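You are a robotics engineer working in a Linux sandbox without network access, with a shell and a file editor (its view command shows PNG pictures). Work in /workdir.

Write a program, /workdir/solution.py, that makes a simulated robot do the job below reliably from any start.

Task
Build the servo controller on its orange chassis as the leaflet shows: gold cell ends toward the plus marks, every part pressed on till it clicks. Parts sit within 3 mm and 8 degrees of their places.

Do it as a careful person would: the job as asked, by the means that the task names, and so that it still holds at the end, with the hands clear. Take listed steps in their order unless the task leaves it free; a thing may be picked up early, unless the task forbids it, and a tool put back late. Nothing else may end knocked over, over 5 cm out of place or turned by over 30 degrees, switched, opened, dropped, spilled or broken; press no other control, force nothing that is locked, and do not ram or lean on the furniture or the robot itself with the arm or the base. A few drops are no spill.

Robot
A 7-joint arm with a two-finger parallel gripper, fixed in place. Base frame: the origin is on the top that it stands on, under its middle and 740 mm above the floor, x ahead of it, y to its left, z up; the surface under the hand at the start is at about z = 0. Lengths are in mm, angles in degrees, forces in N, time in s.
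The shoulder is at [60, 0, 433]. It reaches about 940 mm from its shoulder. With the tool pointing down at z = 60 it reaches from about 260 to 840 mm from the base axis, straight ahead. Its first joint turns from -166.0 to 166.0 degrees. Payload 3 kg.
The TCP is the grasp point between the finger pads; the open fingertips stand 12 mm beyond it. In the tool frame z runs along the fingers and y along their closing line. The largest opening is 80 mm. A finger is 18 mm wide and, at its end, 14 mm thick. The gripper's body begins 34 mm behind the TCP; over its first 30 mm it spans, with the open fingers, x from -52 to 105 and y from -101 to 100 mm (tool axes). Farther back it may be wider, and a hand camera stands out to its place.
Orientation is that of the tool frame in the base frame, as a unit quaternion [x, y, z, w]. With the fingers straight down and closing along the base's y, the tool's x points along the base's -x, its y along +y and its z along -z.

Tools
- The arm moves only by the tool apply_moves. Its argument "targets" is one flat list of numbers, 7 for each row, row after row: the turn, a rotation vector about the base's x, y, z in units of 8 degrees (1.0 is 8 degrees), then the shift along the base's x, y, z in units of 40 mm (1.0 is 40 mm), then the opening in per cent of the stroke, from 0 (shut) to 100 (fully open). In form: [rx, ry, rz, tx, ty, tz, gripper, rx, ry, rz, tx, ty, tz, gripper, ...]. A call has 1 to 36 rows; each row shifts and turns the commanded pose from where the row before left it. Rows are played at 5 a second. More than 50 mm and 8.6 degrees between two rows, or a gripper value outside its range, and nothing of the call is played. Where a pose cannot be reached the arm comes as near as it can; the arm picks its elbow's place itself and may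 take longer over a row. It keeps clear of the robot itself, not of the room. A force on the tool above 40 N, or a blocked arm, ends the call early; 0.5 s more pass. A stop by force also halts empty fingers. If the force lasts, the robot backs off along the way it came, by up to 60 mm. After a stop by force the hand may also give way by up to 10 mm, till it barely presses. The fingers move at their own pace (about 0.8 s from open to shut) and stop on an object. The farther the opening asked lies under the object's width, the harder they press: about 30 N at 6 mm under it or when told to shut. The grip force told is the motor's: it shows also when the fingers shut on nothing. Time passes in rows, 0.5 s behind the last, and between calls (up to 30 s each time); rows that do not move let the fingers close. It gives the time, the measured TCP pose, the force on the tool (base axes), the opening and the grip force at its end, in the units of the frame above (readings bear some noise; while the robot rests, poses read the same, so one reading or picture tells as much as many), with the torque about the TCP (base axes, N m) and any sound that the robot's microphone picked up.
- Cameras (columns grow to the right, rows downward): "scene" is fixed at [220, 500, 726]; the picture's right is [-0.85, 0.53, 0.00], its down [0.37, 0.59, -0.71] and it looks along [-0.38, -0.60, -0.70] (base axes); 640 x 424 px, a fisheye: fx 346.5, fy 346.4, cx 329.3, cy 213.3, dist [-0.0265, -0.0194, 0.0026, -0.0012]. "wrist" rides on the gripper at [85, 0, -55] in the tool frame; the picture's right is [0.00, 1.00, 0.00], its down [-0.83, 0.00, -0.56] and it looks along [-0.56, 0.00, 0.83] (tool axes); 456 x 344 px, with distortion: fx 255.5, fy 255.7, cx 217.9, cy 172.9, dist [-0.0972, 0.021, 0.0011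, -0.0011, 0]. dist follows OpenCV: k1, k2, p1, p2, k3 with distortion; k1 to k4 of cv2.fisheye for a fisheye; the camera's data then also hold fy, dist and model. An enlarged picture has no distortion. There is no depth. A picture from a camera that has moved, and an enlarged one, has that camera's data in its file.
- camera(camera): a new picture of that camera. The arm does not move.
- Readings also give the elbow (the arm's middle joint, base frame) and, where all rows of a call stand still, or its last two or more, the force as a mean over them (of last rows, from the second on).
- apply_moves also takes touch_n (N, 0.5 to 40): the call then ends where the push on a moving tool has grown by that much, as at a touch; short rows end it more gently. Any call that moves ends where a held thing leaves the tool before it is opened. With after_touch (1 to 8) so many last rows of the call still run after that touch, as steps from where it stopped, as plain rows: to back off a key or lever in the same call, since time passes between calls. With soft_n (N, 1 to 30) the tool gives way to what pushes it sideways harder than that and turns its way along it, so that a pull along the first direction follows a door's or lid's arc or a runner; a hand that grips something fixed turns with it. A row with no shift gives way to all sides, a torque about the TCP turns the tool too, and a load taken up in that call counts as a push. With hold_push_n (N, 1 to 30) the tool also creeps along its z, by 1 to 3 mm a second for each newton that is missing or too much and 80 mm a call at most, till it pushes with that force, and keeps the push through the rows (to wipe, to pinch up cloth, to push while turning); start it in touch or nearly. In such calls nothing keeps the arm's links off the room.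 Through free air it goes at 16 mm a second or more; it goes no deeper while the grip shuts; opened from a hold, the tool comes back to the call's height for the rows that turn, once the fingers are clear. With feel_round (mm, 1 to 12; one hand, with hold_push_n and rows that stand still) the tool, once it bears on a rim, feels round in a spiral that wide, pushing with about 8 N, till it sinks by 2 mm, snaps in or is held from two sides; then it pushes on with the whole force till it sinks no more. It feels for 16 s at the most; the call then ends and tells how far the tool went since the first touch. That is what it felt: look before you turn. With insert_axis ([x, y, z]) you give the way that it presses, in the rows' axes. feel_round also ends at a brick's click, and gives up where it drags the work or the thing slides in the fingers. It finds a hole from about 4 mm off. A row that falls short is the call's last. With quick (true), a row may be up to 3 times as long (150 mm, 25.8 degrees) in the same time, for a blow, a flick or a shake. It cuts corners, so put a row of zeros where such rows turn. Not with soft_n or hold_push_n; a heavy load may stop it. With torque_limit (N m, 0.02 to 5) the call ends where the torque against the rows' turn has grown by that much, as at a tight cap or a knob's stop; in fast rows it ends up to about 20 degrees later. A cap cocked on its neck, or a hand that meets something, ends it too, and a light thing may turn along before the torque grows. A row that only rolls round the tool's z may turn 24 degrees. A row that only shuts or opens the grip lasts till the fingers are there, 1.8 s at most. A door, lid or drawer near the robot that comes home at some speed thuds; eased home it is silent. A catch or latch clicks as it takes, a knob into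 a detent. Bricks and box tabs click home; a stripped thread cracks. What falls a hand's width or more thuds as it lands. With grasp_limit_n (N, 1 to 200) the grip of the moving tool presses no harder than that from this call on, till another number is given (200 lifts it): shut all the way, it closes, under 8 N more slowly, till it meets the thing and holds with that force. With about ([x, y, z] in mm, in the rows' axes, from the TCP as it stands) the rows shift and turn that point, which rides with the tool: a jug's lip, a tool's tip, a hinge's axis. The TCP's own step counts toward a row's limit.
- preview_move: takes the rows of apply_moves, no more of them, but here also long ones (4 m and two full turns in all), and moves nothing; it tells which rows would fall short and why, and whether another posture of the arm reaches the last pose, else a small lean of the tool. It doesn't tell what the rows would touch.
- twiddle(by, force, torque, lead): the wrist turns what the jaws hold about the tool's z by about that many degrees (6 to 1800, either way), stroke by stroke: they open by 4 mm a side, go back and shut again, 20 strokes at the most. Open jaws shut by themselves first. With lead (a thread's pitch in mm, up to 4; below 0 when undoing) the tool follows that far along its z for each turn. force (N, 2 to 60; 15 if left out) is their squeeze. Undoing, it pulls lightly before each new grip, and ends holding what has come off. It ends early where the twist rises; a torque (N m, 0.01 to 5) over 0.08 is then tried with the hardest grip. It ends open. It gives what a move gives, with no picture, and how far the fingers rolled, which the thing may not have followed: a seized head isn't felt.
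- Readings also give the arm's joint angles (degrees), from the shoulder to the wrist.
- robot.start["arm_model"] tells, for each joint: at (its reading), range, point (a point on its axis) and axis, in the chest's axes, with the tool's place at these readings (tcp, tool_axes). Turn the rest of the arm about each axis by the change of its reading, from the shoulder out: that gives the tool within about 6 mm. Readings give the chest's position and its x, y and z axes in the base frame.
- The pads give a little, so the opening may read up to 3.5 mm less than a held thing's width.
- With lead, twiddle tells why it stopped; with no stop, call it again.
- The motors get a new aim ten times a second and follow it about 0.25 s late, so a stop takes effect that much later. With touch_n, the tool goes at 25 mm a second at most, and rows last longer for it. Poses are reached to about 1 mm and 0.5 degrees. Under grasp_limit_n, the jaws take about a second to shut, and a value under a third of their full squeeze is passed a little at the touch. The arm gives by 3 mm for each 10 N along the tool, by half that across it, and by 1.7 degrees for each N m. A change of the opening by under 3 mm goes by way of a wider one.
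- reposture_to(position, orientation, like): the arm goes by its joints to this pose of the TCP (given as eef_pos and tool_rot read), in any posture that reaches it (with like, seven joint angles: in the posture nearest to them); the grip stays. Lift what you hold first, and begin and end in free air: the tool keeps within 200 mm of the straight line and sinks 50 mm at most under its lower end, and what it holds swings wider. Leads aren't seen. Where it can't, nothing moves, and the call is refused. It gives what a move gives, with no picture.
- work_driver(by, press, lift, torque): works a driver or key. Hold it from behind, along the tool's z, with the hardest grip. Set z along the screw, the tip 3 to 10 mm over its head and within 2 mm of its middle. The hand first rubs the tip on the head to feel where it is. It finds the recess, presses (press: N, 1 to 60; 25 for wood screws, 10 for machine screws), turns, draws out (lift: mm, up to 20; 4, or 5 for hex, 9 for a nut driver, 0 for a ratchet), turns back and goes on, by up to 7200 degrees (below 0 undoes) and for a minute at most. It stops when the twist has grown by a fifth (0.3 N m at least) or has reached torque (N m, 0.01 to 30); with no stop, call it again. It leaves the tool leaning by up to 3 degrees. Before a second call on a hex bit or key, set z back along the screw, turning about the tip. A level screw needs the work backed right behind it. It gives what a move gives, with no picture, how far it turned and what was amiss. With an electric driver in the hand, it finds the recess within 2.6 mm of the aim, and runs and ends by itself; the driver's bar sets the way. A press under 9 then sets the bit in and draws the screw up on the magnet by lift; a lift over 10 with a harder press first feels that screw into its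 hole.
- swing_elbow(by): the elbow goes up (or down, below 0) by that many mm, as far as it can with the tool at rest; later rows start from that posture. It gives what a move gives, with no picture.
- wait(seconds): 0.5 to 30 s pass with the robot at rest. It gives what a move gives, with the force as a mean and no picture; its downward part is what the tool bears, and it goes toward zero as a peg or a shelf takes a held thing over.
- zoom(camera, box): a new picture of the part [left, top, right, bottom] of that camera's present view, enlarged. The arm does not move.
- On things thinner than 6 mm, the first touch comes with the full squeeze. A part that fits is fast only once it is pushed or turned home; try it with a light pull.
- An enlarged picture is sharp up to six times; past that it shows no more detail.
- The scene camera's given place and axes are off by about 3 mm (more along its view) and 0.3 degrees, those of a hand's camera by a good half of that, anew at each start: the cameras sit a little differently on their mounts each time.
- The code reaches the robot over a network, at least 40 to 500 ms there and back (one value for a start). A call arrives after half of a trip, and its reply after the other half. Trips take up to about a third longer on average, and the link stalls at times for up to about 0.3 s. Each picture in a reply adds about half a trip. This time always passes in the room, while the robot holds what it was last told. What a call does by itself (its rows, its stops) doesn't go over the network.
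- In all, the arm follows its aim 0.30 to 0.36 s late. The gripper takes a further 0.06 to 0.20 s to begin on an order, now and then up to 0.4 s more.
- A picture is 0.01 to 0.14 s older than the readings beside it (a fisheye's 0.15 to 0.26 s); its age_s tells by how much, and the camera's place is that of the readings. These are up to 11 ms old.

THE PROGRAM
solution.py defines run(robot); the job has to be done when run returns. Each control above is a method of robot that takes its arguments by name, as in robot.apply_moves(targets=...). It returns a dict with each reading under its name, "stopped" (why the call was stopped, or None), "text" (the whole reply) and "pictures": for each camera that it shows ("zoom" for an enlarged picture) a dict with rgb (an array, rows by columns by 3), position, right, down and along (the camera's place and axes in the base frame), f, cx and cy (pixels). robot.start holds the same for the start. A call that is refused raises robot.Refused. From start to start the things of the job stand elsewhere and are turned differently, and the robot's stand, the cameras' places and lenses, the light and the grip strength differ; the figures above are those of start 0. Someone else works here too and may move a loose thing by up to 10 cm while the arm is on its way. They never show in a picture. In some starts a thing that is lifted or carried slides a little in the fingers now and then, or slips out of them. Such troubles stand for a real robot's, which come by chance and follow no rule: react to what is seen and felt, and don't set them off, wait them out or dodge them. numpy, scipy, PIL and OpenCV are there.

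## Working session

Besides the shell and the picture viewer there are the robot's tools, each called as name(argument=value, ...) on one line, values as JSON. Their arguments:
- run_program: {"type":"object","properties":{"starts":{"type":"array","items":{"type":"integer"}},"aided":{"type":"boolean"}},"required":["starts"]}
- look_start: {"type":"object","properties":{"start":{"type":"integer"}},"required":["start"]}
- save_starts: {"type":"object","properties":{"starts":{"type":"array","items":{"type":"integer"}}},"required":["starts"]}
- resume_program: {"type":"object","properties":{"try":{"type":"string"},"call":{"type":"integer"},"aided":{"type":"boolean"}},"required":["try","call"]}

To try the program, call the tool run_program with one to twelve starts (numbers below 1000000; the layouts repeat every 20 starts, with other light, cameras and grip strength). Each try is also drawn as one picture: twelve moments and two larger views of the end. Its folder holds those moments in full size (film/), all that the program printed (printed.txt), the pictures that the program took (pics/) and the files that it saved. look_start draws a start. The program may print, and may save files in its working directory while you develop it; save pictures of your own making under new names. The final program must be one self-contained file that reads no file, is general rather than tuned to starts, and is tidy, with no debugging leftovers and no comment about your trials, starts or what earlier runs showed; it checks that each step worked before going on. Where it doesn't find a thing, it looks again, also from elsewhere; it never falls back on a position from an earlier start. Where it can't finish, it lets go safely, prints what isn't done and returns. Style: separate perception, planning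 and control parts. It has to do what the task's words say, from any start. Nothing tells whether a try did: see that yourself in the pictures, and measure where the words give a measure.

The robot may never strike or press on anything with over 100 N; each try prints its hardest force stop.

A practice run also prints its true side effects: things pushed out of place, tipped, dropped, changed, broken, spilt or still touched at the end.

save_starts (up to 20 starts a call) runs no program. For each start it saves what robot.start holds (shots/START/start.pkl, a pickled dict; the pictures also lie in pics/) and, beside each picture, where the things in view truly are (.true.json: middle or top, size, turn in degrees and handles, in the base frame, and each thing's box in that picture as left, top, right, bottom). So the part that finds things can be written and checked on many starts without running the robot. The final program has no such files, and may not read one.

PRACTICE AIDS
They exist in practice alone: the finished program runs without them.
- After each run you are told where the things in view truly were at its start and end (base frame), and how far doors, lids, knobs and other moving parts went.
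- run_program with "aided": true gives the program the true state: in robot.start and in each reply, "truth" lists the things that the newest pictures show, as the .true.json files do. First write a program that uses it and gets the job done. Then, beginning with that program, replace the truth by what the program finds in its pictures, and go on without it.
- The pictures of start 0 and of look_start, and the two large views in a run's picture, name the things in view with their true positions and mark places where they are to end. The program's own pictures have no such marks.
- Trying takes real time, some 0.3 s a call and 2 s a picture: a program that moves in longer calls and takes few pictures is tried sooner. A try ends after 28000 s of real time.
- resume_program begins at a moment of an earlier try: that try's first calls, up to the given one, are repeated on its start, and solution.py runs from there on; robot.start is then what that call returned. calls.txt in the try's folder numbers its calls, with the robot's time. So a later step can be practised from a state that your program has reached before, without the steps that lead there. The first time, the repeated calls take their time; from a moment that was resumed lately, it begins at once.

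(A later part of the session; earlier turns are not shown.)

```bash
cd /workdir; cat src/g_job.py
```

```text
# ======================================================================================
# Control: the job
# ======================================================================================

BEARINGS = (0, -40, -80, 40, 80)
LINE_UP = 18.0
TRIES = 8
FEELERS = 24


class Scout:
    """Moves the camera about to learn where things are."""

    def __init__(self, arm, bench):
        self.arm, self.bench = arm, bench

    def look_from(self, options, target, room):
        """A picture from the best of the (cost, tool pose) options, or None if the arm gets to none of them."""
        try:
            self.arm.travel(plan_look(options, target, room, self.arm.posture), room)
        except Trouble as trouble:
            print(f'Could not look at {np.round(target[:2])}: {trouble}')
            return None
        return self.arm.look()

    def look_at(self, target, distance, yaw=None, lean=22):
        """A picture of the target from above, with the hand leaning by about this much, and turned by the yaw if given."""
        yaws = [(0, y) for y in range(0, 360, 30)] if yaw is None else [(abs(y), yaw + y) for y in (0, 20, -20, 40, -40)]
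        return self.look_from([(cost + abs(pitch - lean), aimed_at(target, distance, y, pitch))
                               for cost, y in yaws for pitch in (0, 22, 40)], target, self.bench.room())

    def overlook(self, bearing, radius, room):
        """A picture of the bench in this direction, from high up."""
        target = carry(pose((60, 0, 0), bearing), (radius, 0, 0))
        return self.look_from([(abs(turn) / 3 + (30 - pitch), aimed_at(target, 520, bearing + turn, pitch))
                               for turn in (0, 30, -30, 60, -60) for pitch in (30, 20, 8)], target, room)

    def survey(self):
        """Sweep over the bench, keeping above everything and over wood that has been seen, and find the chassis."""
        bench, best = self.bench, (LIKELY, None)
        self.arm.move(shifted(self.arm.aim, z=max(330 - self.arm.aim[2, 3], 0)))
        bench.views.append(self.arm.look())
        for offset, radius in ((0, 340), (15, 420), (-15, 260)):
            for bearing in BEARINGS:
                bench.map_out()
                view = self.overlook(bearing + offset, radius, bench.room() + Boxes.spanning((-900, 1200, -1200, 1200, 0, 275)))
                if view is not None:
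                    bench.views.append(view)
                    for spot in blobs(view, CHASSIS) if best[0] < 0.75 else []:
                        best = max(best, locate(view, CHASSIS, spot), key=lambda fit: fit[0])
            if best[1] is not None:
                bench.chassis = best[1]
                bench.map_out()
                bench.find_leaflet()
                bench.map_out()
                return
        raise Trouble('the chassis was not found')

    def measure_chassis(self):
        """Look at the chassis from all round, for its exact place, the camera's mount and the plus marks."""
        bench, views = self.bench, []
        for turn in range(0, 360, 45):
            distance, lean = (150, 0) if turn % 90 else (260, 40)
            views += filter(None, [self.look_at(carry(bench.chassis, (0, -10, PLATE_TOP)), distance, heading(bench.chassis) + turn, lean)])
        if len(views) < 4:
            raise Trouble('the chassis could not be seen from enough sides')
        bench.chassis, self.arm.mount = calibrate(CHASSIS, bench.chassis, views, self.arm.mount)
        log('chassis', bench.chassis[:3, 3], heading(bench.chassis), (self.arm.mount - TOOL_TO_CAMERA)[:3, 3], turn_between(TOOL_TO_CAMERA, self.arm.mount), len(views), [round(likeness(v, CHASSIS, bench.chassis), 2) for v in views])  # DEV
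        if np.median([likeness(view, CHASSIS, bench.chassis) for view in views]) < LIKELY:
            raise Trouble('the chassis does not look as it should')
        for cell in (part for part in bench.parts if part.shape is CELL):
            if plus_end(views, bench.chassis, cell.seat[0, 3]) < 0:
                cell.seat = cell.seat @ pose(yaw=180)

    def search_for(self, parts):
        bench = self.bench
        return Search(parts, OWN_BODY + bench.leaflet + bench.walls + bench.assembly() + bench.loose())

    def scan(self, search):
        """Enlarge each patch of the last picture that may be one of the parts searched for."""
        zooms = []
        for shape, spot in search.leads(self.arm.wide):
            span = max(0.7 * shape.size.max(), 30)
            view = next((view for at, size, view in zooms if size == span and norm((at - spot)[:2]) < 0.35 * span), None)
            if view is None:
                view = self.arm.zoom(spot + CUBE * (span, span, 10))
                zooms.append((spot, span, view))
            search.judge(view, shape, spot)

    def take_stock(self):
        """Find the loose parts and the cell rest."""
        bench, rest = self.bench, Part('cell rest', CELL_REST, *[None] * 5)
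        search = self.search_for(bench.parts + [rest])
        for bearing in (0, -35, -70, 35, 70):
            view = self.overlook(bearing, 330, bench.room())
            if view is not None:
                bench.views.append(view)
                self.scan(search)
        for thing, sighting in search.best(LIKELY):
            thing.place = sighting.place
            log('found', thing.name, round(sighting.score, 2), thing.place[:2, 3], round(heading(thing.place)), truth(thing, thing.place))  # DEV
        if rest.place is not None:
            bench.cell_rest = CELL_REST.bounds.at(rest.place)
        bench.map_out()
        keep_map(bench)  # DEV

    def dump(self):  # DEV
        self.arm.look(); log('TRUTH', [t for t in (W[0].truth or []) if t['tilt'] > 5 or t['foot_top_z'][0] > 1])  # DEV
  # DEV
    def seek(self, part):
        """Find a part anew: round where it was last, then all over the bench, then at whatever looked a bit like it."""
        bench, near = self.bench, part.last_seen
        search = self.search_for([part])

        def looks():
            if near is not None:
                yield self.look_at(np.array([*near[:2], 0]), 330)
                yield self.look_at(np.array([*near[:2], 0]), 400, heading(self.arm.tool) + 270)
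            for bearing, radius in itertools.product((-90, -45, 0, 45, 90), (260, 480)):
                yield self.overlook(bearing, radius, bench.room())
            for hint in sorted(search.sightings, key=lambda sighting: -sighting.score)[:5]:
                yield self.look_at(hint.place[:3, 3], 230)

        for _ in filter(None, looks()):
            self.scan(search)
            log('  seek', part.name, [(round(s.score, 2), s.place[:3, 3]) for s in search.sightings])  # DEV
            for _, sighting in search.best(0.68):
                bench.note(part, sighting.place)
                bench.map_out()
                return
        raise Trouble('it was not found')


@dataclass
class Hold:
    """A part in the fingers, with the tool's pose in the part's frame and the opening."""
    part: Part
    grasp: np.ndarray
    width: float

    @property
    def load(self):
        return self.part.shape.bounds.at(inv(self.grasp))


class Fitter:
    """Takes the parts and presses them on."""

    def __init__(self, arm, bench, scout):
        self.arm, self.bench, self.scout, self.hold = arm, bench, scout, None

    def fit(self, part):
        """Get one part on, trying again after a mishap."""
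        for _ in range(TRIES):
            try:
                for lost in self.bench.parts:
                    if lost.place is None and (lost is part or lost.last_seen is not None):
                        self.scout.seek(lost)
                picks = plan_pick(part, part.place, self.bench, self.arm.posture)
                if not picks:
                    self.fetch(part)
                elif self.take(part, picks):
                    return self.seat(part)
            except Trouble as trouble:
                print(f'Trouble with the {part.name}: {trouble}')
                self.recover()
        raise Trouble(f'the {part.name} would not go on')

    def recover(self):
        """Rise clear of the work, and set down what the fingers still hold."""
        arm = self.arm
        arm.move(rests=4)
        if self.hold and arm.width < self.hold.width - 4:
            print(f'The {self.hold.part.name} has slipped out of the fingers.')
            self.hold.part.last_seen, self.hold = arm.tool[:3, 3], None
            self.scout.dump()  # DEV
        arm.move(shifted(arm.aim, z=max(120 - arm.aim[2, 3], 0)), step=12)
        if self.hold:
            self.set_down(plan_parking(self.hold.part, self.hold.grasp, self.bench, arm.posture))

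    def close_in(self, part, strokes):
        """Come down over the part, looking twice; returns the tool's pose for the grip, or None if the part has moved."""
        arm, bench, planned = self.arm, self.bench, part.place
        stroke = arm.travel(strokes, bench.room())
        arm.go(stroke.poses[0], stroke.opening)
        views = [arm.study(part.shape, planned, 12)]
        score, place = locate(views[0], part.shape, carry(planned, part.shape.middle), [planned])
        log(' hover', round(score, 2), round(stroke.cost), round(stroke.opening), arm.posture.round(), truth(part, planned))  # DEV
        if score < 0.5:
            print(f'The {part.name} is not where it was.')
            return bench.note(part, None)
        bench.note(part, min((place @ turn for turn in alike_turns(part.shape)), key=lambda T: norm(turn_between(T, planned))))
        if apart(part.place, planned) > 8 or norm(turn_between(planned, part.place)) > 12:
            return None
        grasp = inv(planned) @ stroke.poses[-1]
        arm.go(run_in(part.place @ grasp)[2], touch_n=6)
        views.append(arm.study(part.shape, part.place))
        place = refine(part.shape, part.place, views, (2, 1.5, 1, 0.6), (0, 1, 2, 5))
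        log('  z', (place - part.place)[:3, 3], round(likeness(views[1], part.shape, place), 2))  # DEV
        place = refine(part.shape, bench.settled(part.shape, place), views, (1.5, 1, 0.6))
        if likeness(views[1], part.shape, place) < 0.5:
            arm.go(stroke.poses[0])
            return None
        part.place = min((place @ turn for turn in alike_turns(part.shape)), key=lambda T: norm(turn_between(T, planned)))
        return part.place @ grasp

    def take(self, part, strokes):
        """Go down to the part, grip it and lift it; tells whether it was still there to be taken."""
        arm, grip = self.arm, self.close_in(part, strokes)
        if grip is None:
            return False
        poses, opening = run_in(grip), arm.opening
        if not (arm.move(poses[-2], touch_n=6) and arm.move(grip, step=3, touch_n=4)):
            arm.move(poses[-2])
            arm.move(poses[0])
            raise Trouble('the fingers met something')
        arm.move(opening=0, rests=3, grasp_limit_n=6)
        arm.move(rests=3, grasp_limit_n=200)
        view = arm.study(part.shape, part.place)
        place = refine(part.shape, part.place, [view], (2, 1.5, 1, 0.6))
        log('  shut', arm.width, (arm.tool - arm.aim)[:3, 3], (place - part.place)[:3, 3], turn_between(part.place, place), round(likeness(view, part.shape, place), 2), truth(part, place, arm.tool), 'in tool', (inv(view.tool) @ place)[:3, 3], round(heading(inv(view.tool) @ place), 1))  # DEV
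        if arm.width < 0.6 * part.shape.size.min() and arm.width < part.width - 4:
            arm.move(opening=opening, rests=2)
            arm.move(poses[-2])
            arm.move(poses[0])
            raise Trouble('the fingers shut on nothing')
        self.hold = Hold(part, inv(place) @ view.tool, arm.width)
        self.bench.note(part, None)
        arm.go(poses[-2], step=6)
        arm.go(poses[0])
        return True

    def check_hold(self):
        if self.arm.width < self.hold.width - 4:
            raise Trouble('the fingers have shut')

    def set_down(self, strokes):
        """Set the held part down by one of these strokes."""
        arm, hold = self.arm, self.hold
        stroke = arm.travel(strokes, self.bench.room(), hold.load)
        self.check_hold()
        if arm.move(stroke.poses[-2], touch_n=3):
            arm.move(shifted(stroke.poses[-1], z=-3), step=1.5, touch_n=2.5)
        self.let_go(12)
        self.bench.note(hold.part, stroke.target)
        arm.go(shifted(arm.aim, z=12))
        arm.go(stroke.poses[0])

    def let_go(self, by):
        self.check_hold()
        self.hold = None
        self.arm.move(opening=self.arm.width + by, rests=2)

    def fetch(self, part, keep_off=Boxes(), depth=2):
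        """Move a part that cannot be taken for its seat as it lies to a spot where it can; or first one that is in its way."""
        plan = plan_fetch(part, self.bench, self.arm.posture, keep_off)
        if plan is None and not depth:
            raise Trouble('there is no room to take it')
        if plan is None:
            other, needed = in_the_way(part, self.bench, self.arm.posture)
            print(f'The {other.name} is in the way of the {part.name}.')
            return self.fetch(other, keep_off + needed, depth - 1)
        pick, put = plan
        log(' fetch to', put.target[:2, 3], 'lean', round(np.degrees(np.arccos(-0.99999 * pick.poses[-1][2, 2]))))  # DEV
        if self.take(part, [pick]):
            self.set_down([put])

    def seat(self, part):
        """Lower the held part into its seat, let go of it there, and press it on."""
        arm, bench, hold = self.arm, self.bench, self.hold
        stroke = arm.travel(plan_seating(part, hold.grasp, bench, arm.posture), bench.room(), hold.load)
        log(' seat', round(stroke.cost), arm.posture.round())  # DEV
        goal, clicks = stroke.target @ hold.grasp, arm.clicks
        arm.go(shifted(goal, z=LINE_UP), touch_n=4)
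        self.find_way_in(part, goal)
        self.let_go(RELEASE + 1)
        bench.note(part, stroke.target)
        arm.go(shifted(arm.aim, z=20), step=7)
        arm.go(shifted(goal, z=HOVER))
        if arm.clicks <= clicks and not self.press(part):
            raise Trouble('it did not click')
        part.fitted = True

    def find_way_in(self, part, goal):
        """Lower the held part till it is just over its seat; where it stands on a rim, lift it a little and try beside that."""
        arm, hole = self.arm, Hole()
        for _ in range(FEELERS):
            if arm.ease_down(goal[2, 3] + part.drop, 0.4 * part.push):
                log('  in   ', (inv(goal) @ arm.tool)[:3, 3], arm.force)  # DEV
                return
            log('  touch', (inv(goal) @ arm.tool)[:3, 3], arm.force)  # DEV
            self.check_hold()
            hole.missed((arm.tool - goal)[:2, 3])
            above = arm.tool[2, 3] - goal[2, 3] + 2
            arm.go(shifted(arm.aim, z=goal[2, 3] + above - arm.aim[2, 3]))
            arm.go(shifted(goal, *hole.likeliest(), above), rests=2)
        raise Trouble('it found no way in')

    def press(self, part):
        """Press on a part that lies in its seat with the shut fingertips; tells whether it clicked."""
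        arm, clicks = self.arm, self.arm.clicks
        arm.go(opening=0)
        stroke = arm.travel(plan_press(part, self.bench, arm.posture), self.bench.room())
        arm.go(shifted(stroke.poses[-1], z=part.drop + 2), step=12, rests=2, touch_n=4)
        arm.ease_down(stroke.poses[-1][2, 3] - 3, part.push)
        log('  press', (arm.tool - stroke.poses[-1])[:3, 3], arm.force, arm.clicks)  # DEV
        arm.go(stroke.poses[0])
        return arm.clicks > clicks


def assemble(arm, bench):
    fitter = Fitter(arm, bench, Scout(arm, bench))
    for part in bench.parts:
        if not part.fitted:
            checkpoint(part, arm, bench)  # DEV
            fitter.fit(part)


def run(robot):
    robot = Watched(robot)  # DEV
    arm = Arm(robot)
    bench = Bench(arm.tool[:2, 3], robot.start['pictures']['scene']['position'])
    scout = Scout(arm, bench)
    scout.survey()
    scout.measure_chassis()
    scout.take_stock()
    assemble(arm, bench)
```

```bash
cd /workdir; cat src/a_geometry.py src/b_shapes.py src/b_kit.py
```

```text
import itertools
import re
from dataclasses import dataclass, field

import cv2
import numpy as np
from scipy.ndimage import map_coordinates
from scipy.sparse.csgraph import dijkstra
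from scipy.spatial.transform import Rotation

inv = np.linalg.inv
norm = np.linalg.norm
CUBE = np.array(list(itertools.product((1, -1), repeat=3)))


class Trouble(Exception):
    """A step did not work; the text says why."""


# ======================================================================================
# Geometry. Lengths are in mm, angles in degrees, poses are 4 x 4 matrices.
# ======================================================================================

def pose(p=(0, 0, 0), yaw=0.0, pitch=0.0, roll=0.0):
    T = np.eye(4)
    T[:3, :3] = Rotation.from_euler('ZYX', [yaw, pitch, roll], degrees=True).as_matrix()
    T[:3, 3] = p
    return T


def twist(step):
    """The pose made of a shift (step[:3]) and a rotation vector (step[3:])."""
    T = pose(step[:3])
    T[:3, :3] = Rotation.from_rotvec(step[3:], degrees=True).as_matrix()
    return T


def downward(p, yaw=0.0, pitch=0.0, roll=0.0):
    """A tool pose that points down; at yaw 0 it closes along y, with the camera toward -x."""
    return pose(p, yaw, 180 + pitch, roll)


def shifted(T, x=0.0, y=0.0, z=0.0):
    return pose((x, y, z)) @ T


def carry(T, points):
    return np.asarray(points, float) @ T[:3, :3].T + T[:3, 3]


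def heading(T):
    return float(np.degrees(np.arctan2(T[1, 0], T[0, 0])))


def turn_between(A, B):
    """The rotation vector, in base axes, that turns A into B."""
    return Rotation.from_matrix(B[:3, :3] @ A[:3, :3].T).as_rotvec(degrees=True)


def apart(A, B):
    return norm(A[:3, 3] - B[:3, 3])


def unit(v):
    return v / np.maximum(norm(v, axis=-1, keepdims=True), 1e-9)


def dot(a, b):
    return (a * b).sum(-1)


def disc(centre, radius):
    return [(centre[0] + radius * np.cos(a), centre[1] + radius * np.sin(a)) for a in np.radians(np.arange(0, 360, 30))]


class Boxes:
    """A set of oriented boxes: frames (n, 4, 4) and half sizes (n, 3)."""

    def __init__(self, frames=(), halves=()):
        self.frames = np.array(frames, float).reshape(-1, 4, 4)
        self.halves = np.array(halves, float).reshape(-1, 3)

    @classmethod
    def spanning(cls, *spans):
        """Boxes along the axes, each given as (x0, x1, y0, y1, z0, z1)."""
        spans = np.array(spans, float).reshape(-1, 3, 2)
        return cls([pose(middle) for middle in spans.mean(2)], abs(np.diff(spans))[..., 0] / 2)

    def __add__(self, other):
        return Boxes([*self.frames, *other.frames], [*self.halves, *other.halves])

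    def at(self, T):
        return Boxes(T @ self.frames, self.halves)

    def local(self, points):
        """Points (n, 3) in the frame of each box, (n, boxes, 3)."""
        axes = self.frames[:, :3, :3]
        origins = np.einsum('bi,bij->bj', self.frames[:, :3, 3], axes)
        return (points @ axes.transpose(1, 0, 2).reshape(3, -1)).reshape(len(points), len(axes), 3) - origins

    def distance(self, points, cap=150.0):
        """From points (..., 3) to the nearest box, up to the cap."""
        flat = np.reshape(points, (-1, 3))
        middles, spans = self.frames[:, :3, 3], dot(abs(self.frames[:, :3, :3]), self.halves[:, None]) + cap
        near = ((middles - spans < flat.max(0)) & (middles + spans > flat.min(0))).all(1)
        out = np.maximum(abs(Boxes(self.frames[near], self.halves[near]).local(flat)) - self.halves[near], 0)
        return np.sqrt(np.einsum('nbi,nbi->nb', out, out).min(1, initial=cap ** 2)).reshape(np.shape(points)[:-1])

    def hide(self, points, eye, slack=0.0):
        """Whether a box, grown by the slack, lies between each point and the eye."""
        start = self.local(np.reshape(points, (-1, 3)))
        way = self.local(eye[None]) - start + 1e-9
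        low, high = ((side * (self.halves + slack) - start) / way for side in (-1, 1))
        return (np.maximum(low, high).min(-1, initial=1) > np.minimum(low, high).max(-1, initial=0)).any(1)

    def gap(self, poses, other, cap=60.0):
        """For each pose of these boxes, their gap to the other boxes, by separating axes."""
        frames = np.reshape(poses, (-1, 1, 4, 4)) @ self.frames
        offsets = other.frames[:, :3, 3] - frames[:, :, None, :3, 3]
        out = abs(other.local(frames[..., :3, 3].reshape(-1, 3))).reshape(offsets.shape) - other.halves
        n, a, b = np.nonzero(norm(np.maximum(out, 0), axis=-1) < norm(self.halves, axis=1)[:, None] + cap)
        mine, theirs = frames[n, a, :3, :3], other.frames[b, :3, :3]
        rows, other_rows = mine.transpose(0, 2, 1), theirs.transpose(0, 2, 1)
        crossed = np.cross(rows[:, :, None], other_rows[:, None]).reshape(-1, 9, 3)
        axes = np.concatenate([rows, other_rows, unit(crossed)], 1)
        apartness = (abs(dot(axes, offsets[n, a, b, None])) - dot(abs(axes @ mine), self.halves[a, None])
                     - dot(abs(axes @ theirs), other.halves[b, None]))
        apartness[norm(axes, axis=-1) < 0.5] = -1e4
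        gaps = np.full(len(frames), float(cap))
        np.minimum.at(gaps, n, apartness.max(1, initial=-1e4))
        return gaps


# ======================================================================================
# What the kit looks like, and where the leaflet puts each part
# ======================================================================================

WOOD, ORANGE, RED, PURPLE, BLUE, GREEN, YELLOW, DARK, LIGHT, MUDDY = (1 << bit for bit in range(10))
GREY = DARK | LIGHT


@dataclass
class Solid:
    """A convex prism of one colour. The edges of a detail count only in the last passes of a fit."""
    outline: np.ndarray
    low: float
    high: float
    colour: int
    detail: bool = False
    frame: np.ndarray = field(default_factory=pose)

    @property
    def round(self):
        return len(self.outline) > 4

    def box(self):
        (x0, y0), (x1, y1) = self.outline.min(0), self.outline.max(0)
        return Boxes.spanning((x0, x1, y0, y1, self.low, self.high)).at(self.frame)


def block(x, y, length, width, low, high, colour, detail=False, frame=pose()):
    corners = np.array([(-1, -1), (1, -1), (1, 1), (-1, 1)]) * (length / 2, width / 2) + (x, y)
    return Solid(corners, low, high, colour, detail, frame)


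def rod(x, y, diameter, low, high, colour, detail=False, frame=pose()):
    angles = np.linspace(0, 2 * np.pi, 32, endpoint=False)
    return Solid(np.c_[np.cos(angles), np.sin(angles)] * diameter / 2 + (x, y), low, high, colour, detail, frame)


def socket(x, length, width, low, high, wall=2.0):
    return ([block(x + s * (length - wall) / 2, 0, wall, width, low, high, DARK, True) for s in (1, -1)]
            + [block(x, s * (width - wall) / 2, length - wall, wall, low, high, DARK, True) for s in (1, -1)])


class Shape:
    """Solids, sampled along their edges and over their faces, so that they can be matched to a picture.

    The colour gives the shape away; it looks the same after a turn by its period, or after any if that is 0.
    """

    def __init__(self, colour, period, spacing, solids):
        self.colour, self.period, self.solids = colour, period, solids
        self.boxes = sum((solid.box() for solid in solids), Boxes())
        edges, faces, corners, planes, self.first_planes = [], [], [], [], []
        for index, solid in enumerate(solids):
            sides = len(solid.outline)
            low, high = (carry(solid.frame, np.c_[solid.outline, [z] * sides]) for z in (solid.low, solid.high))
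            up, following = solid.frame[:3, 2], np.roll(np.arange(sides), -1)
            normals = unit(np.cross(low[following] - low, up))
            self.first_planes.append(len(planes))
            planes.extend(np.c_[[*normals, up, -up], [*dot(normals, low), up @ high[0], -up @ low[0]]])
            thin = solid.high - solid.low < 0.3
            for i, j in enumerate(following):
                lines = [(high[i], high[j], normals[i], up, False)]
                if not thin:
                    lines += [(low[i], low[j], normals[i], -up, False), (low[j], high[j], normals[i], normals[j], solid.round)]
                    if not solid.round or i % 4 == 0:
                        faces += [(*p, *normals[i], solid.colour) for p in
                                  self.over(low[i], low[j] - low[i], high[i] - low[i], 1.6 * spacing)]
                for a, b, first, second, smooth in lines:
                    count = max(int(norm(b - a) / spacing), 1)
                    if smooth or not solid.round or i % max(int(spacing / norm(b - a)), 1) == 0:
                        edges += [(*(a + (b - a) * (k + 0.5) / count), *unit(b - a), *first, *second, smooth, solid.detail, index)
                                  for k in range(count)]
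            for rim, normal in ((high, up), (low, -up)):
                a, b, d = rim[0], rim[sides // 4], rim[3 * sides // 4]
                faces += [(*p, *normal, solid.colour) for p in self.over(a, b - a, d - a, 1.6 * spacing)]
            corners += [*low, *high]
        self.edge_table, self.corners, self.planes = np.array(edges), np.array(corners), np.array(planes)
        self.face_table = np.random.default_rng(0).permutation(faces)
        self.middle = (self.corners.min(0) + self.corners.max(0)) / 2
        self.size = np.ptp(self.corners, axis=0)
        self.bounds = Boxes([pose(self.middle)], [self.size / 2])

    @staticmethod
    def over(corner, first, second, spacing):
        shares = [(np.arange(n) + 0.5) / n for n in (max(round(norm(side) / spacing), 1) for side in (first, second))]
        return [corner + a * first + b * second for a, b in itertools.product(*shares)]

    def unhidden(self, points, eye):
        """Whether no solid lies between each point and the eye."""
        slope = unit(eye - points) @ self.planes[:, :3].T
        at = (self.planes[:, 3] - 0.03 - points @ self.planes[:, :3].T) / np.where(abs(slope) < 1e-9, 1e-9, slope)
        enters = np.maximum.reduceat(np.where(slope < 0, at, 0), self.first_planes, axis=1)
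        leaves = np.minimum.reduceat(np.where(slope >= 0, at, 1e4), self.first_planes, axis=1)
        return ~(leaves > np.maximum(enters, 0)).any(1)

    def edges(self, eye, details=True):
        """Rows (point, direction, ...) of the edge samples that an eye in the shape's frame can see."""
        table = self.edge_table
        first, second = (dot(eye - table[:, :3], table[:, k:k + 3]) > 0 for k in (6, 9))
        table = table[np.where(table[:, 12] > 0, first ^ second, first | second) & (details | (table[:, 13] == 0))]
        return table[self.unhidden(table[:, :3], eye)]

    def faces(self, eye):
        """Points on the faces that the eye can see, their colours, and how squarely each is seen."""
        table = self.face_table[dot(unit(eye - self.face_table[:, :3]), self.face_table[:, 3:6]) > 0.15]
        table = table[self.unhidden(table[:, :3], eye)]
        return table[:, :3], table[:, 6].astype(int), dot(unit(eye - table[:, :3]), table[:, 3:6])


PLATE_TOP, BOARD_TOP, HOOD_TOP, REST_TOP, FOOT = 23.0, 9.0, 40.0, 4.0, 6.0
BOARD_Y, SHAFT_X = 24.0, 67.0
HOLDER_X, HOLDER_Y, HOLDER_TOP, CELL_BED = 52.0, -32.0, 39.5, 26.5
PLUS_X, PLUS_Y = 26.0, -50.0
SOCKETS = {'display module': (-60, 25, 29), 'driver module': (-29, 20, 31), 'relay': (-3, 17.7, 21.8),
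           'fuse': (19, 12.4, 21.8), 'terminal block': (41.3, 15.3, 24.3)}
ALONG_X = pose((0, 0, 9), pitch=90)


def holder(x):
    return ([block(x + s * 34.8, HOLDER_Y, 2.4, 20, PLATE_TOP, HOLDER_TOP, DARK, True) for s in (1, -1)]
            + [block(x + s * 22, HOLDER_Y + t * 11.1, 5.5, 2.5, PLATE_TOP, 36.4, DARK, True) for s in (1, -1) for t in (1, -1)]
            + [block(x, HOLDER_Y, 67, 12, PLATE_TOP, CELL_BED, DARK)])


CHASSIS = Shape(ORANGE, 360, 5, [
    block(0, -4, 236, 152, 0, 20, GREY), block(0, 0, 204, 124, 20, PLATE_TOP, ORANGE), *holder(-HOLDER_X), *holder(HOLDER_X),
    rod(0, HOLDER_Y, 17.5, PLATE_TOP, 28.3, DARK | ORANGE, True)])
BOARD = Shape(GREEN, 360, 4, [
    block(0, 0, 159.6, 55.6, 0, 8, GREY), block(0, 0, 158.8, 54.8, 8, BOARD_TOP, GREEN),
    block(SHAFT_X, 0, 12, 12, BOARD_TOP, 18, GREY), rod(SHAFT_X, 0, 6, 18, 51, GREY | WOOD | GREEN, True),
    *[wall for x, length, width in SOCKETS.values() for wall in socket(x, length, width, BOARD_TOP, 14)]])
DISPLAY = Shape(DARK, 180, 2, [
    block(0, 0, 20, 24, 0, FOOT, DARK), block(0, 0, 26, 29.6, FOOT, 7.6, BLUE | DARK, True),
    block(0, 0, 25, 27.8, 7.6, 16.4, GREY | WOOD), block(0, 0, 22, 24, 16.6, 16.7, DARK)])
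DRIVER = Shape(RED, 180, 2, [
    block(0, 0, 15, 26, 0, FOOT, DARK), block(0, 0, 20, 31.8, FOOT, 7.6, RED),
    *[block(0, s * 13.6, 10, 2.6, 7.6, 9.8, DARK, True) for s in (1, -1)], block(0, 0, 13.4, 22, 7.6, 20.8, GREY | WOOD)])
RELAY = Shape(BLUE, 180, 1.5, [block(0, 0, 13, 17, 0, FOOT, DARK), block(0, 0, 15, 19, FOOT, 21, BLUE)])
FUSE = Shape(YELLOW, 180, 1.5, [block(0, 0, 7.5, 17, 0, FOOT, DARK), block(0, 0, 9, 19.8, FOOT, 19, YELLOW)])
TERMINAL = Shape(GREEN, 180, 1.5, [
    block(0, 0, 10.6, 19.6, 0, FOOT, DARK), block(0, 0, 12.8, 21.8, FOOT, 19, GREEN),
    *[rod(0, y, 3.6, 19.2, 19.4, GREY | GREEN, True) for y in (-7.5, -2.5, 2.5, 7.5)]])
BUZZER = Shape(DARK, 0, 1.5, [
    rod(0, 0, 11.5, 0, FOOT, DARK), rod(0, 0, 15.9, FOOT, 17.8, DARK), rod(0, 0, 3, 18, 18.1, GREY, True)])
KNOB = Shape(DARK, 0, 1.5, [rod(0, 0, 17.9, 0, 15.6, DARK), rod(0, 0, 13.2, 16.7, 16.8, LIGHT | WOOD)])
CELL = Shape(PURPLE, 360, 2, [
    rod(0, 0, 18, -31.8, 20.6, PURPLE, frame=ALONG_X), rod(0, 0, 18, 20.6, 31.6, YELLOW | ORANGE, frame=ALONG_X)])
HOOD = Shape(ORANGE, 360, 5, [
    block(0, 0, 204, 124, 0, HOOD_TOP, ORANGE), block(0, -4, 53, 14, HOOD_TOP, 58, ORANGE, True),
    block(-13, 25, 130, 38, HOOD_TOP, 40.1, ~0), block(0, -41.8, 76, 12.6, HOOD_TOP, 40.1, GREY),
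    rod(SHAFT_X, BOARD_Y, 9.2, HOOD_TOP, 40.1, ~0, True)])
CELL_REST = Shape(GREY, 180, 4, [
    block(0, 0, 56, 84, 0, REST_TOP, GREY | PURPLE),
    *[block(x, y, 6, 2.5, REST_TOP, 13.5, GREY | PURPLE, True) for x in (-22, 22) for y in (-35, -13, 13, 35)]])

# The leaflet's frame lies in the middle of its front edge; the sheet leans back from there.
LEAFLET_WIDTH = 420.0
LEAFLET = Boxes.spanning((-216, 216, -5, 95, 0, 300)).at(pose(roll=-27))


@dataclass(eq=False)
class Part:
    """A part of the kit.

    It is held with the fingertips at tip, closing along its y axis turned by across, and let go at the drop above its seat.
    It is then pressed on at the height top, with no more than the push: the board pops off if one of its ends is leant on.
    """
    name: str
    shape: Shape
    seat: np.ndarray
    tip: tuple
    width: float
    top: float
    push: float
    drop: float = 2.5
    across: float = 0.0
    place: np.ndarray = None
    last_seen: np.ndarray = None
    fitted: bool = False


def kit():
    """The parts, in the leaflet's order."""
    def module(name, shape, tip, width):
        seat = pose((SOCKETS[name][0], BOARD_Y, PLATE_TOP + BOARD_TOP + 1))
        return Part(name, shape, seat, (0, 0, tip), width, shape.size[2], push=6)

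    def cell(name, x):
        return Part(name, CELL, pose((x, HOLDER_Y, CELL_BED + 1.5)), (0, 0, 8.5), 65, 18, push=18, drop=6.5, across=90)

    return [Part('main board', BOARD, pose((0, BOARD_Y, PLATE_TOP)), (0, 0, 2), 56, 14, push=12),
            module('display module', DISPLAY, 9, 28), module('driver module', DRIVER, 11, 22),
            module('relay', RELAY, 8, 19), module('fuse', FUSE, 8, 20), module('terminal block', TERMINAL, 8, 22),
            Part('buzzer', BUZZER, pose((0, HOLDER_Y, PLATE_TOP)), (0, 0, 12.5), 16, 18, push=12, drop=5),
            cell('first cell', -HOLDER_X), cell('second cell', HOLDER_X),
            Part('hood', HOOD, pose((0, 0, PLATE_TOP)), (0, -4, 42.5), 14, 58, push=12),
            Part('knob', KNOB, pose((SHAFT_X, BOARD_Y, 65)), (0, 0, 4), 18, 16.8, push=6)]
```

```bash
cd /workdir; cat src/c_vision.py src/c_search.py src/c_world.py
```

```text
# ======================================================================================
# Perception: pictures, and matching shapes to them
# ======================================================================================

# Coloured classes as (direction, tolerance, least strength) in the plane of log(red / green), log(blue / green).
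HUES = {ORANGE: (-42, 22, 0.62), RED: (-4, 19, 0.5), PURPLE: (58, 24, 0.3), BLUE: (132, 28, 0.3),
        GREEN: (-146, 30, 0.22), YELLOW: (-80, 16, 0.75)}
WOOD_CHROMA = np.array([0.19, -0.32])
LEVEL_MOVES, ALL_MOVES = (0, 1, 5), (0, 1, 2, 3, 4, 5)


def colour_classes(rgb):
    level = cv2.GaussianBlur(rgb.astype(np.float32), (0, 0), 0.6) + 6
    a, b = np.log(level[..., 0] / level[..., 1]), np.log(level[..., 2] / level[..., 1])
    strength, direction, value = np.hypot(a, b), np.degrees(np.arctan2(b, a)), level.max(-1)
    woodiness = (a * WOOD_CHROMA[0] + b * WOOD_CHROMA[1]) / (WOOD_CHROMA @ WOOD_CHROMA)
    wood = (woodiness > 0.58) & (woodiness < 1.8) & (abs(direction + 58) < 17)
    usual = np.median(value[wood]) if wood.mean() > 0.03 else 140.0
    classes = np.where(wood & (value > 0.3 * usual), WOOD, 0)
    for colour, (hue, tolerance, least) in HUES.items():
        classes |= colour * ((abs((direction - hue + 180) % 360 - 180) < tolerance) & (strength > least) & (value > 0.22 * usual))
    neutral = strength < 0.24
    classes |= DARK * ((neutral & (value < 0.66 * usual)) | ((strength < 0.6) & (value < 0.36 * usual)))
    classes |= LIGHT * (neutral & (value > 0.56 * usual) & ~wood)
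    return np.where(classes > 0, classes, MUDDY)


class View:
    """A picture of the hand's camera, taken with the tool at this pose and the camera at this pose in the tool's frame."""

    def __init__(self, picture, tool, mount, opening):
        self.rgb, self.tool, self.camera = np.asarray(picture['rgb']), tool, tool @ mount
        self.height, self.width = self.rgb.shape[:2]
        self.focal = np.array([picture['f'], picture.get('fy', picture['f'])])
        self.centre = np.array([picture['cx'], picture['cy']])
        self.distortion = np.array(picture.get('dist', np.zeros(5)), float)
        self.classes = colour_classes(self.rgb)
        self.blurs = {}
        self.clear = np.ones((self.height, self.width), np.uint8)
        self.mask(fingers(opening).at(tool), 1.0)

    def mask(self, boxes, slack):
        """Leave out the pixels that these boxes cover."""
        for frame, half in zip(boxes.frames, boxes.halves):
            pixels = self.project(carry(frame, CUBE * (half + slack)))
            cv2.fillConvexPoly(self.clear, cv2.convexHull(np.clip(pixels, -2e4, 2e4).astype(np.int32)), 0)

    def distort(self, xy):
        k1, k2, p1, p2, k3 = self.distortion
        x, y, r2 = xy[..., 0], xy[..., 1], np.minimum(dot(xy, xy), 2.0)
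        tangential = np.stack([2 * p1 * x * y + p2 * (r2 + 2 * x * x), p1 * (r2 + 2 * y * y) + 2 * p2 * x * y], -1)
        return xy * (1 + r2 * (k1 + r2 * (k2 + r2 * k3)))[..., None] + tangential

    def project(self, points, camera=None):
        local = carry(inv(self.camera if camera is None else camera), points)
        return self.distort(np.clip(local[..., :2] / np.maximum(local[..., 2:], 1.0), -30, 30)) * self.focal + self.centre

    def on_level(self, pixels, z):
        """Where the rays of these pixels meet the level z."""
        xy = seen = (np.asarray(pixels, float) - self.centre) / self.focal
        for _ in range(8):
            xy = xy + seen - self.distort(xy)
        rays = np.concatenate([xy, np.ones_like(xy[..., :1])], -1) @ self.camera[:3, :3].T
        return self.camera[:3, 3] + rays * (z - self.camera[2, 3]) / np.minimum(rays[..., 2:], -0.05)

    def pixels_per_mm(self, point):
        return self.focal[0] / max(carry(inv(self.camera), point)[2], 1.0)

    def shows(self, pixels, border=1):
        inside = ((pixels >= border) & (pixels <= np.array([self.width, self.height]) - 1 - border)).all(-1)
        return inside & (self.lookup(self.clear, pixels) > 0)

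    def lookup(self, image, pixels):
        return image[np.clip(np.rint(pixels[..., 1]), 0, self.height - 1).astype(int),
                     np.clip(np.rint(pixels[..., 0]), 0, self.width - 1).astype(int)]

    def profiles(self, pixels, blur):
        """The picture's colours at these pixels, blurred, on a scale that suits dark and bright places alike."""
        if blur not in self.blurs:
            self.blurs[blur] = cv2.GaussianBlur(np.sqrt(self.rgb.astype(np.float32) + 8), (0, 0), blur)
        at = [pixels[..., 1], pixels[..., 0]]
        return np.stack([map_coordinates(self.blurs[blur][..., k], at, order=1, mode='nearest') for k in range(3)], -1)

    def eye(self, T):
        return carry(inv(T), self.camera[:3, 3])


@dataclass
class EdgeMatch:
    """Edge samples of a shape, and the edges of one picture that were found across them."""
    view: View
    rows: np.ndarray
    targets: np.ndarray
    normals: np.ndarray
    weights: np.ndarray

    def misses(self, T, camera=None):
        return dot(self.view.project(carry(T, self.rows[:, :3]), camera) - self.targets, self.normals)


def match_edges(view, shape, T, reach):
    """Look across each visible edge, up to reach mm either way, for the picture's sharpest change."""
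    scale = view.pixels_per_mm(carry(T, shape.middle))
    rows = shape.edges(view.eye(T), details=reach < 1.7 and scale > 1.2)
    rows = rows[view.shows(view.project(carry(T, rows[:, :3])), 3)]
    pixels = view.project(carry(T, rows[:, :3]))
    normals = unit(view.project(carry(T, rows[:, :3] + rows[:, 3:6])) - pixels) @ [[0, 1], [-1, 0]]
    span = max(reach * scale, 2.0)
    step = max(span / 14, 0.5)
    offsets = np.arange(-np.ceil(span / step) - 1, np.ceil(span / step) + 1.5) * step
    blur = 0.7 if step < 0.9 else 1.5 if step < 2 else 3.0
    colours = view.profiles(pixels[:, None] + offsets[:, None] * normals[:, None], blur)
    change = norm(colours[:, 2:] - colours[:, :-2], axis=-1) / (2 * step) * max(blur, 1.0)
    peak = (change[:, 1:-1] >= change[:, 2:]) & (change[:, 1:-1] >= change[:, :-2])
    merit = peak * np.minimum(change[:, 1:-1], 0.7 + 0.3 * change[:, 1:-1]) * np.exp(-(offsets[2:-2] / span) ** 2)
    best, each = merit.argmax(1) + 1, np.arange(len(rows))
    before, at, after = (change[each, best + k] for k in (-1, 0, 1))
    found = offsets[best + 1] + step * np.clip(0.5 * (after - before) / np.maximum(2 * at - before - after, 1e-6), -1, 1)
    weights = np.clip((at - 0.1) / 0.5, 0, 1) * (merit.max(1, initial=0) > 0)
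    return EdgeMatch(view, rows, pixels + found[:, None] * normals, normals, weights)


def robust_solve(misses, weights, spread, stiffness):
    """The parameters that make misses(parameters) small, with outliers played down; stiffness holds them near 0."""
    x = np.zeros(len(stiffness))
    now = misses(x)
    slopes = np.stack([(misses(step) - now) / 0.01 for step in 0.01 * np.eye(len(x))], -1)
    for widen in (4, 2, 1.4, 1, 1, 1):
        w = weights / (1 + ((now + slopes @ x) / (spread * widen)) ** 2) ** 2
        x = -np.linalg.solve((slopes.T * w) @ slopes + np.diag(stiffness), (slopes.T * w) @ now)
    return x


def moved_by(T, shape, moves, amounts, axes):
    """T after small moves about the shape's middle; moves 0 to 2 shift along these axes, 3 to 5 turn round them."""
    step, pivot = np.zeros(6), pose(carry(T, shape.middle))
    step[list(moves)], pivot[:3, :3] = amounts, axes
    return pivot @ twist(step) @ inv(pivot) @ T


def refine(shape, T, views, reaches, moves=LEVEL_MOVES, axes=np.eye(3)):
    """Move a shape until its edges lie on those of the pictures."""
    for reach in reaches:
        matches = [match_edges(view, shape, T, reach) for view in views]
        spread = np.concatenate([np.full(len(m.rows), max(0.3 * reach * m.view.pixels_per_mm(carry(T, shape.middle)), 0.7))
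                                 for m in matches])
        amounts = robust_solve(lambda x: np.concatenate([m.misses(moved_by(T, shape, moves, x, axes)) for m in matches]),
                               np.concatenate([m.weights for m in matches]), spread, np.full(len(moves), 0.5))
        T = moved_by(T, shape, moves, amounts, axes)
    return T


def calibrate(shape, T, views, mount):
    """The pose of a fixed shape and the camera's pose on the hand, from pictures taken from all round, near and far."""
    for reach in (4, 3, 1.6, 1.2, 0.8, 0.6):
        matches = [match_edges(view, shape, T, reach) for view in views]
        moves = (0, 1, 2, 5)

        def misses(x):
            moved = moved_by(T, shape, moves, x[6:], np.eye(3))
            return np.concatenate([m.misses(moved, m.view.camera @ twist(x[:6])) for m in matches])

        x = robust_solve(misses, np.concatenate([m.weights for m in matches]), max(0.6 * reach, 0.6), np.full(10, 0.5))
        T, mount = moved_by(T, shape, moves, x[6:], np.eye(3)), mount @ twist(x[:6])
        for view in views:
            view.camera = view.tool @ mount
    return T, mount


# ======================================================================================
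# Perception: finding things
# ======================================================================================

SURE, LIKELY = 0.78, 0.6


def blobs(view, shape, colour=None):
    """The places where the picture has a patch, of the shape's colour or the given one, about as large as the shape."""
    patches = ((view.classes & (colour or shape.colour)) > 0) & (view.clear > 0)
    joint = max(int(min(shape.size) * view.focal[0] / view.camera[2, 3] / 2), 1) if shape is DRIVER else 1
    patches = cv2.morphologyEx(patches.astype(np.uint8), cv2.MORPH_CLOSE, np.ones((joint, joint)))
    _, _, stats, centres = cv2.connectedComponentsWithStats(patches)
    spots = view.on_level(centres[1:], shape.middle[2])
    areas = stats[1:, cv2.CC_STAT_AREA] / np.array([view.pixels_per_mm(spot) ** 2 for spot in spots])
    shares = areas / np.prod(np.sort(shape.size)[1:])
    return spots[(shares > (0.04 if shape is DRIVER else 0.15)) & (shares < 4) & (stats[1:, cv2.CC_STAT_AREA] >= 5)]


def on_wood(view, shape, spot):
    """Whether the picture shows the bench's wood round a shape at this spot."""
    rings = np.array([disc(spot, shape.size.max() / 2 + gap) for gap in (14, 30)]).reshape(-1, 2)
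    pixels = view.project(np.c_[rings, np.zeros(len(rings))])
    return ((view.lookup(view.classes, pixels) & WOOD) > 0)[view.shows(pixels)].sum() >= 7


def colour_match(view, shape, T, shifts=np.zeros((1, 3)), most=1000):
    """For each shift of T, from 0 to 1: the faces have their colours, and the shape's own colour ends at its outline."""
    points, colours, squareness = shape.faces(view.eye(T))
    centre = carry(T, shape.middle)
    weights, agreement = np.zeros(len(shifts)), np.zeros(len(shifts))
    for colour in np.unique(colours):
        group = np.nonzero(colours == colour)[0]
        weight, group = squareness[group].sum() ** 0.4, group[:most]
        pixels = view.project(carry(T, points[group]) + shifts[:, None])
        shown = view.shows(pixels) * squareness[group] * weight / squareness[group].sum()
        weights += shown.sum(1)
        agreement += (shown * ((view.lookup(view.classes, pixels) & colour) > 0)).sum(1)
    around = outline(view, shape, T, 2 + 0.02 * shape.size.max() * view.pixels_per_mm(centre))
    around = around + (view.project(centre + shifts) - view.project(centre))[:, None]
    shown = view.shows(around)
    spill = (shown & ((view.lookup(view.classes, around) & shape.colour) > 0)).sum(1) / np.maximum(shown.sum(1), 1)
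    in_sight = view.shows(view.project(carry(T, points[:30]) + shifts[:, None])).mean(1)
    return agreement / np.maximum(weights, 1e-6) * (1 - 0.6 * spill) * np.minimum(2 * in_sight, 1)


def outline(view, shape, T, gap):
    """Pixels all round the shape's picture, gap pixels outside it."""
    hull = cv2.convexHull(view.project(carry(T, shape.corners)).astype(np.float32))[:, 0]
    sides = np.roll(hull, -1, 0) - hull
    ends = np.cumsum(norm(sides, axis=1))
    along = (np.arange(40) + 0.5) / 40 * ends[-1]
    side = np.searchsorted(ends, along)
    way = unit(sides[side])
    return hull[side] + sides[side] - way * (ends[side] - along)[:, None] + gap * way @ [[0, -1], [1, 0]]


def edge_match(view, shape, T):
    """The share of the shape's edges that the picture shows in their place."""
    match = match_edges(view, shape, T, 1.5)
    tolerance = max(0.45 * view.pixels_per_mm(carry(T, shape.middle)), 0.8)
    return float((np.minimum(2 * match.weights, 1) * np.exp(-(match.misses(T) / tolerance) ** 4)).sum() / max(len(match.rows), 20))


def likeness(view, shape, T):
    """From 0 to 1, how well the picture shows the shape at T."""
    return float(np.sqrt(colour_match(view, shape, T)[0] * edge_match(view, shape, T)))


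def best_shifts(view, shape, T, yaws, step, count):
    """For each turn of T about the upright, the shift on a grid that suits the colours best, as (score, pose); best first."""
    shifts = step * np.array([(x, y, 0) for x in range(-count, count + 1) for y in range(-count, count + 1)])
    shifts = shifts[norm(shifts, axis=1).argsort()]
    guesses = []
    for yaw in yaws:
        turned = moved_by(T, shape, (5,), (yaw,), np.eye(3))
        scores = colour_match(view, shape, turned, shifts, 40 if count > 3 else 200)
        guesses.append((scores.max(), shifted(turned, *shifts[scores.argmax()])))
    return sorted(guesses, key=lambda guess: -guess[0])


def locate(view, shape, spot, rests=(pose(),)):
    """The likeness and the pose of the shape's best fit near a spot, resting in one of the given ways."""
    step, guesses = shape.size.max() / 16, []
    for rest in rests:
        period = shape.period if abs(rest[2, 2]) > 0.9 else 360
        T = shifted(rest, *(spot - carry(rest, shape.middle))[:2])
        guesses += best_shifts(view, shape, T, np.arange(0, max(period, 1), 12), step, 4)
    guesses.sort(key=lambda guess: -guess[0])
    tried, best = [], (0.0, None)
    for score, T in guesses:
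        if len(tried) == 3 + len(rests) or score < max(0.75 * guesses[0][0], 0.3):
            break
        if all(norm(turn_between(T, other)) > 30 for other in tried):
            tried.append(T)
            for finer in (2, 5):
                T = best_shifts(view, shape, T, np.array([0, -6, 6, -12, 12]) / finer, step / finer, 2)[0][1]
            T = refine(shape, T, [view], (3, 2, 1.5, 1.2, 0.8, 0.6))
            best = max(best, (likeness(view, shape, T), T), key=lambda fit: fit[0])
    return best


@dataclass(eq=False)
class Sighting:
    score: float
    shape: Shape
    place: np.ndarray

    def clashes(self, other):
        """Whether both cannot be true, as one lies within the other. A cell may lie on its rest."""
        return ({self.shape, other.shape} != {CELL, CELL_REST} and apart(self.place, other.place) < 250
                and self.shape.bounds.gap(self.place, other.shape.bounds.at(other.place))[0] < -5)


class Search:
    """Collects, picture by picture, sightings of some parts among things that are known."""

    def __init__(self, parts, known):
        self.parts, self.known, self.sightings, self.tried = parts, known, [], []

    def leads(self, view):
        """(shape, spot) for each patch of a wide picture that deserves a closer look."""
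        for shape in sorted({part.shape for part in self.parts}, key=lambda shape: -shape.size.prod()):
            for spot in [*blobs(view, shape), *blobs(view, shape, ~WOOD)]:
                sure = [s for s in self.sightings if s.score > (LIKELY if s.shape.size.max() > 100 else SURE)]
                taken = sum((s.shape.bounds.at(s.place) for s in sure if {s.shape, shape} != {CELL, CELL_REST}), self.known)
                if (sum(s.shape is shape and s.score > SURE for s in sure) < sum(part.shape is shape for part in self.parts)
                        and norm(spot - SHOULDER) < 950 and on_wood(view, shape, spot)
                        and not taken.hide(spot, view.camera[:3, 3], -2)[0]
                        and not any(tried is shape and norm(spot - at) < 0.4 * shape.size.max() and (seen is view or score < 0.4)
                                    for tried, at, seen, score in self.tried)):
                    self.tried.append([shape, spot, view, 0.0])
                    yield shape, spot

    def judge(self, view, shape, spot):
        """Follow up the last lead in an enlarged picture."""
        patches = [at for at in blobs(view, shape) if norm(at - spot) < 0.7 * shape.size.max()]
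        score, place = locate(view, shape, np.mean(patches, axis=0)) if patches else (0.0, None)
        self.tried[-1][3] = score
        if score > 0.4:
            new = Sighting(score, shape, place)
            if not any(old.score >= score and old.clashes(new) for old in self.sightings):
                self.sightings = [old for old in self.sightings if not old.clashes(new)] + [new]

    def best(self, least):
        """Pairs of a part and the best sighting of its shape that scores at least this much."""
        left = sorted((s for s in self.sightings if s.score >= least), key=lambda sighting: -sighting.score)
        for part in self.parts:
            sighting = next((s for s in left if s.shape is part.shape), None)
            if sighting is not None:
                left.remove(sighting)
                yield part, sighting


def plus_end(views, chassis, holder_x):
    """1 or -1: the way along the chassis's x in which the white plus mark lies from the middle of a cell holder."""
    patch = np.array([(x, y, PLATE_TOP) for x in range(-5, 6) for y in range(-4, 5)])
    paleness = {1: [], -1: []}
    for view, end in itertools.product(views, paleness):
        pixels = view.project(carry(chassis, patch + (holder_x + end * PLUS_X, PLUS_Y, 0)))
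        if view.shows(pixels).all():
            green = view.lookup(view.rgb[..., 1], pixels)
            paleness[end].append(np.percentile(green, 92) - np.percentile(green, 45))
    log('plus', {k: np.round(v) for k, v in paleness.items()})  # DEV
    return max(paleness, key=lambda end: np.median(paleness[end] or 0))


GRID_STEP = 6.0
GRID = np.stack(np.meshgrid(np.arange(-700, 1200, GRID_STEP), np.arange(-1000, 1000, GRID_STEP), 0.0), -1)[:, :, 0]
OWN_BODY = Boxes.spanning((-202, 147, -133, 217, 69, 100), (-112, 112, -112, 112, 0, 70), (-30, 140, -100, 100, 100, 500))


class Bench:
    """What is known of the work place: the chassis, the parts, the leaflet, the walls and whatever else stands there."""

    def __init__(self, hand_at, scene_camera):
        self.parts, self.chassis, self.views = kit(), None, []
        self.sure_room = disc((60, 0), 330) + disc(hand_at, 160)
        self.scene_camera = Boxes([pose(scene_camera)], [(60, 60, 60)])
        self.leaflet = self.cell_rest = self.walls = self.strangers = self.vacated = Boxes()
        self.wood = np.zeros(GRID.shape[:2], bool)

    def assembly(self, fine=False):
        """The chassis and the parts fitted to it."""
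        if self.chassis is None:
            return Boxes()
        fitted = [(p.shape.boxes if fine else p.shape.bounds).at(p.place) for p in self.parts if p.fitted]
        return sum(fitted, (CHASSIS.boxes if fine else CHASSIS.bounds).at(self.chassis))

    def loose(self, but=None):
        return sum((p.shape.bounds.at(p.place) for p in self.parts if not p.fitted and p.place is not None and p is not but), Boxes())

    def fixtures(self, fine=False):
        """All that stays where it is."""
        return self.walls + self.scene_camera + self.leaflet + self.cell_rest + self.strangers + self.assembly(fine)

    def room(self, but=None, fine=False):
        """All that the arm must keep off, but for one part."""
        return self.fixtures(fine) + self.loose(but)

    def settled(self, shape, T):
        """T, moved onto the bench or the cell rest if the shape's lowest point is that near it."""
        lowest, levels = carry(T, shape.corners)[:, 2].min(), [self.chassis[2, 3]]
        if self.cell_rest.distance(carry(T, shape.middle)) < 10:
            levels = [self.chassis[2, 3] + REST_TOP]
        return next((shifted(T, z=level - lowest) for level in levels if abs(level - lowest) < 4.5), T)

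    def note(self, part, T):
        """The part lies at T now; None if it isn't known where."""
        if part.place is not None:
            self.vacated += part.shape.bounds.at(part.place)
            part.last_seen = part.place[:3, 3]
        part.place = T

    def map_out(self):
        """Wall in the wood that was seen, and put boxes round the things on it that are not known."""
        known = OWN_BODY + self.leaflet + self.cell_rest + self.assembly() + self.loose() + self.vacated
        wood, strange = np.zeros((2, *GRID.shape[:2]), bool)
        for view in self.views:
            pixels = view.project(GRID)
            shown, wooden = view.shows(pixels), (view.lookup(view.classes, pixels) & WOOD) > 0
            wood |= shown & wooden
            strange[shown & ~wooden] |= ~known.hide(GRID[shown & ~wooden], view.camera[:3, 3], 7)
        _, patches = cv2.connectedComponents(cv2.morphologyEx(wood.astype(np.uint8), cv2.MORPH_OPEN, np.ones((3, 3))))
        in_reach = np.bincount(patches[norm(GRID - (60, 0, 0), axis=-1) < 560])
        self.wood = np.isin(patches, [label for label in np.nonzero(in_reach > 150)[0] if label > 0])
        rim = cv2.convexHull(np.array([*GRID[self.wood][:, :2], *self.sure_room], np.float32))
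        rim = cv2.approxPolyDP(rim, 12, True)[:, 0].astype(float)
        self.walls = Boxes()
        for a, b in zip(rim, np.roll(rim, -1, 0)):
            along = pose((*a, 0), np.degrees(np.arctan2(*(b - a)[::-1])))
            self.walls += Boxes.spanning((-100, norm(b - a) + 100, -400, 0, -100, 1500)).at(along)
        strange &= ~wood & (self.walls.distance(GRID, 30) > 15) & (norm(GRID - (60, 0, 0), axis=-1) < 900)
        self.strangers = self.boxes_round(cv2.morphologyEx(strange.astype(np.uint8), cv2.MORPH_OPEN, np.ones((2, 2))))

    def boxes_round(self, cells):
        """Boxes over these cells of the grid, as high as no wood was seen through them."""
        _, labels = cv2.connectedComponents(cells)
        points, boxes = GRID[cells > 0], Boxes()
        heights = np.full(len(points), 280.0)
        for z, view in itertools.product(range(15, 280, 15), self.views):
            pixels = view.project(points + (0, 0, z))
            through = view.shows(pixels) & ((view.lookup(view.classes, pixels) & WOOD) > 0)
            heights[through] = np.minimum(heights[through], z)
        _, groups = np.unique(np.c_[labels[cells > 0], points[:, :2] // 100], axis=0, return_inverse=True)
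        for group in np.unique(groups):
            (x, y), (length, width), yaw = cv2.minAreaRect(points[groups == group, :2].astype(np.float32))
            height = np.percentile(heights[groups == group], 90)
            boxes += Boxes([pose((x, y, height / 2), yaw)], [(length / 2 + 4, width / 2 + 4, height / 2)])
        return boxes

    def find_leaflet(self):
        """Look behind the chassis for the leaflet's front edge: wood before it and at both ends, and none behind."""
        along = np.linspace(-0.48, 0.48, 15) * LEAFLET_WIDTH
        wooden = [(x, -9) for x in along] + [(s * (LEAFLET_WIDTH / 2 + 12), y) for s in (1, -1) for y in (-9, 3, 9)]
        paper = [(x, y) for x in along for y in (9, 40)]
        probes, wanted = np.array(wooden + paper), np.arange(len(wooden + paper)) < len(wooden)
        spots = np.array(list(itertools.product(range(-200, 200, 5), range(110, 400, 3))))
        yaws, scores = np.arange(-25, 25.1, 1.5), []
        for yaw in yaws:
            points = (spots[:, None] + probes @ pose(yaw=yaw)[:2, :2].T) @ self.chassis[:2, :2].T + self.chassis[:2, 3]
            cells = np.clip(np.rint((points - GRID[0, 0, :2]) / GRID_STEP).astype(int), 0, np.array(self.wood.shape[::-1]) - 1)
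            right = self.wood[cells[..., 1], cells[..., 0]] == wanted
            scores.append((right[:, wanted].mean(1) + right[:, ~wanted].mean(1)) / 2)
        turn, spot = np.nonzero(np.array(scores) > max(np.max(scores) - 0.012, 0.8))
        if len(turn):
            self.leaflet = LEAFLET.at(self.chassis @ pose((*np.median(spots[spot], axis=0), 0), np.median(yaws[turn])))
```

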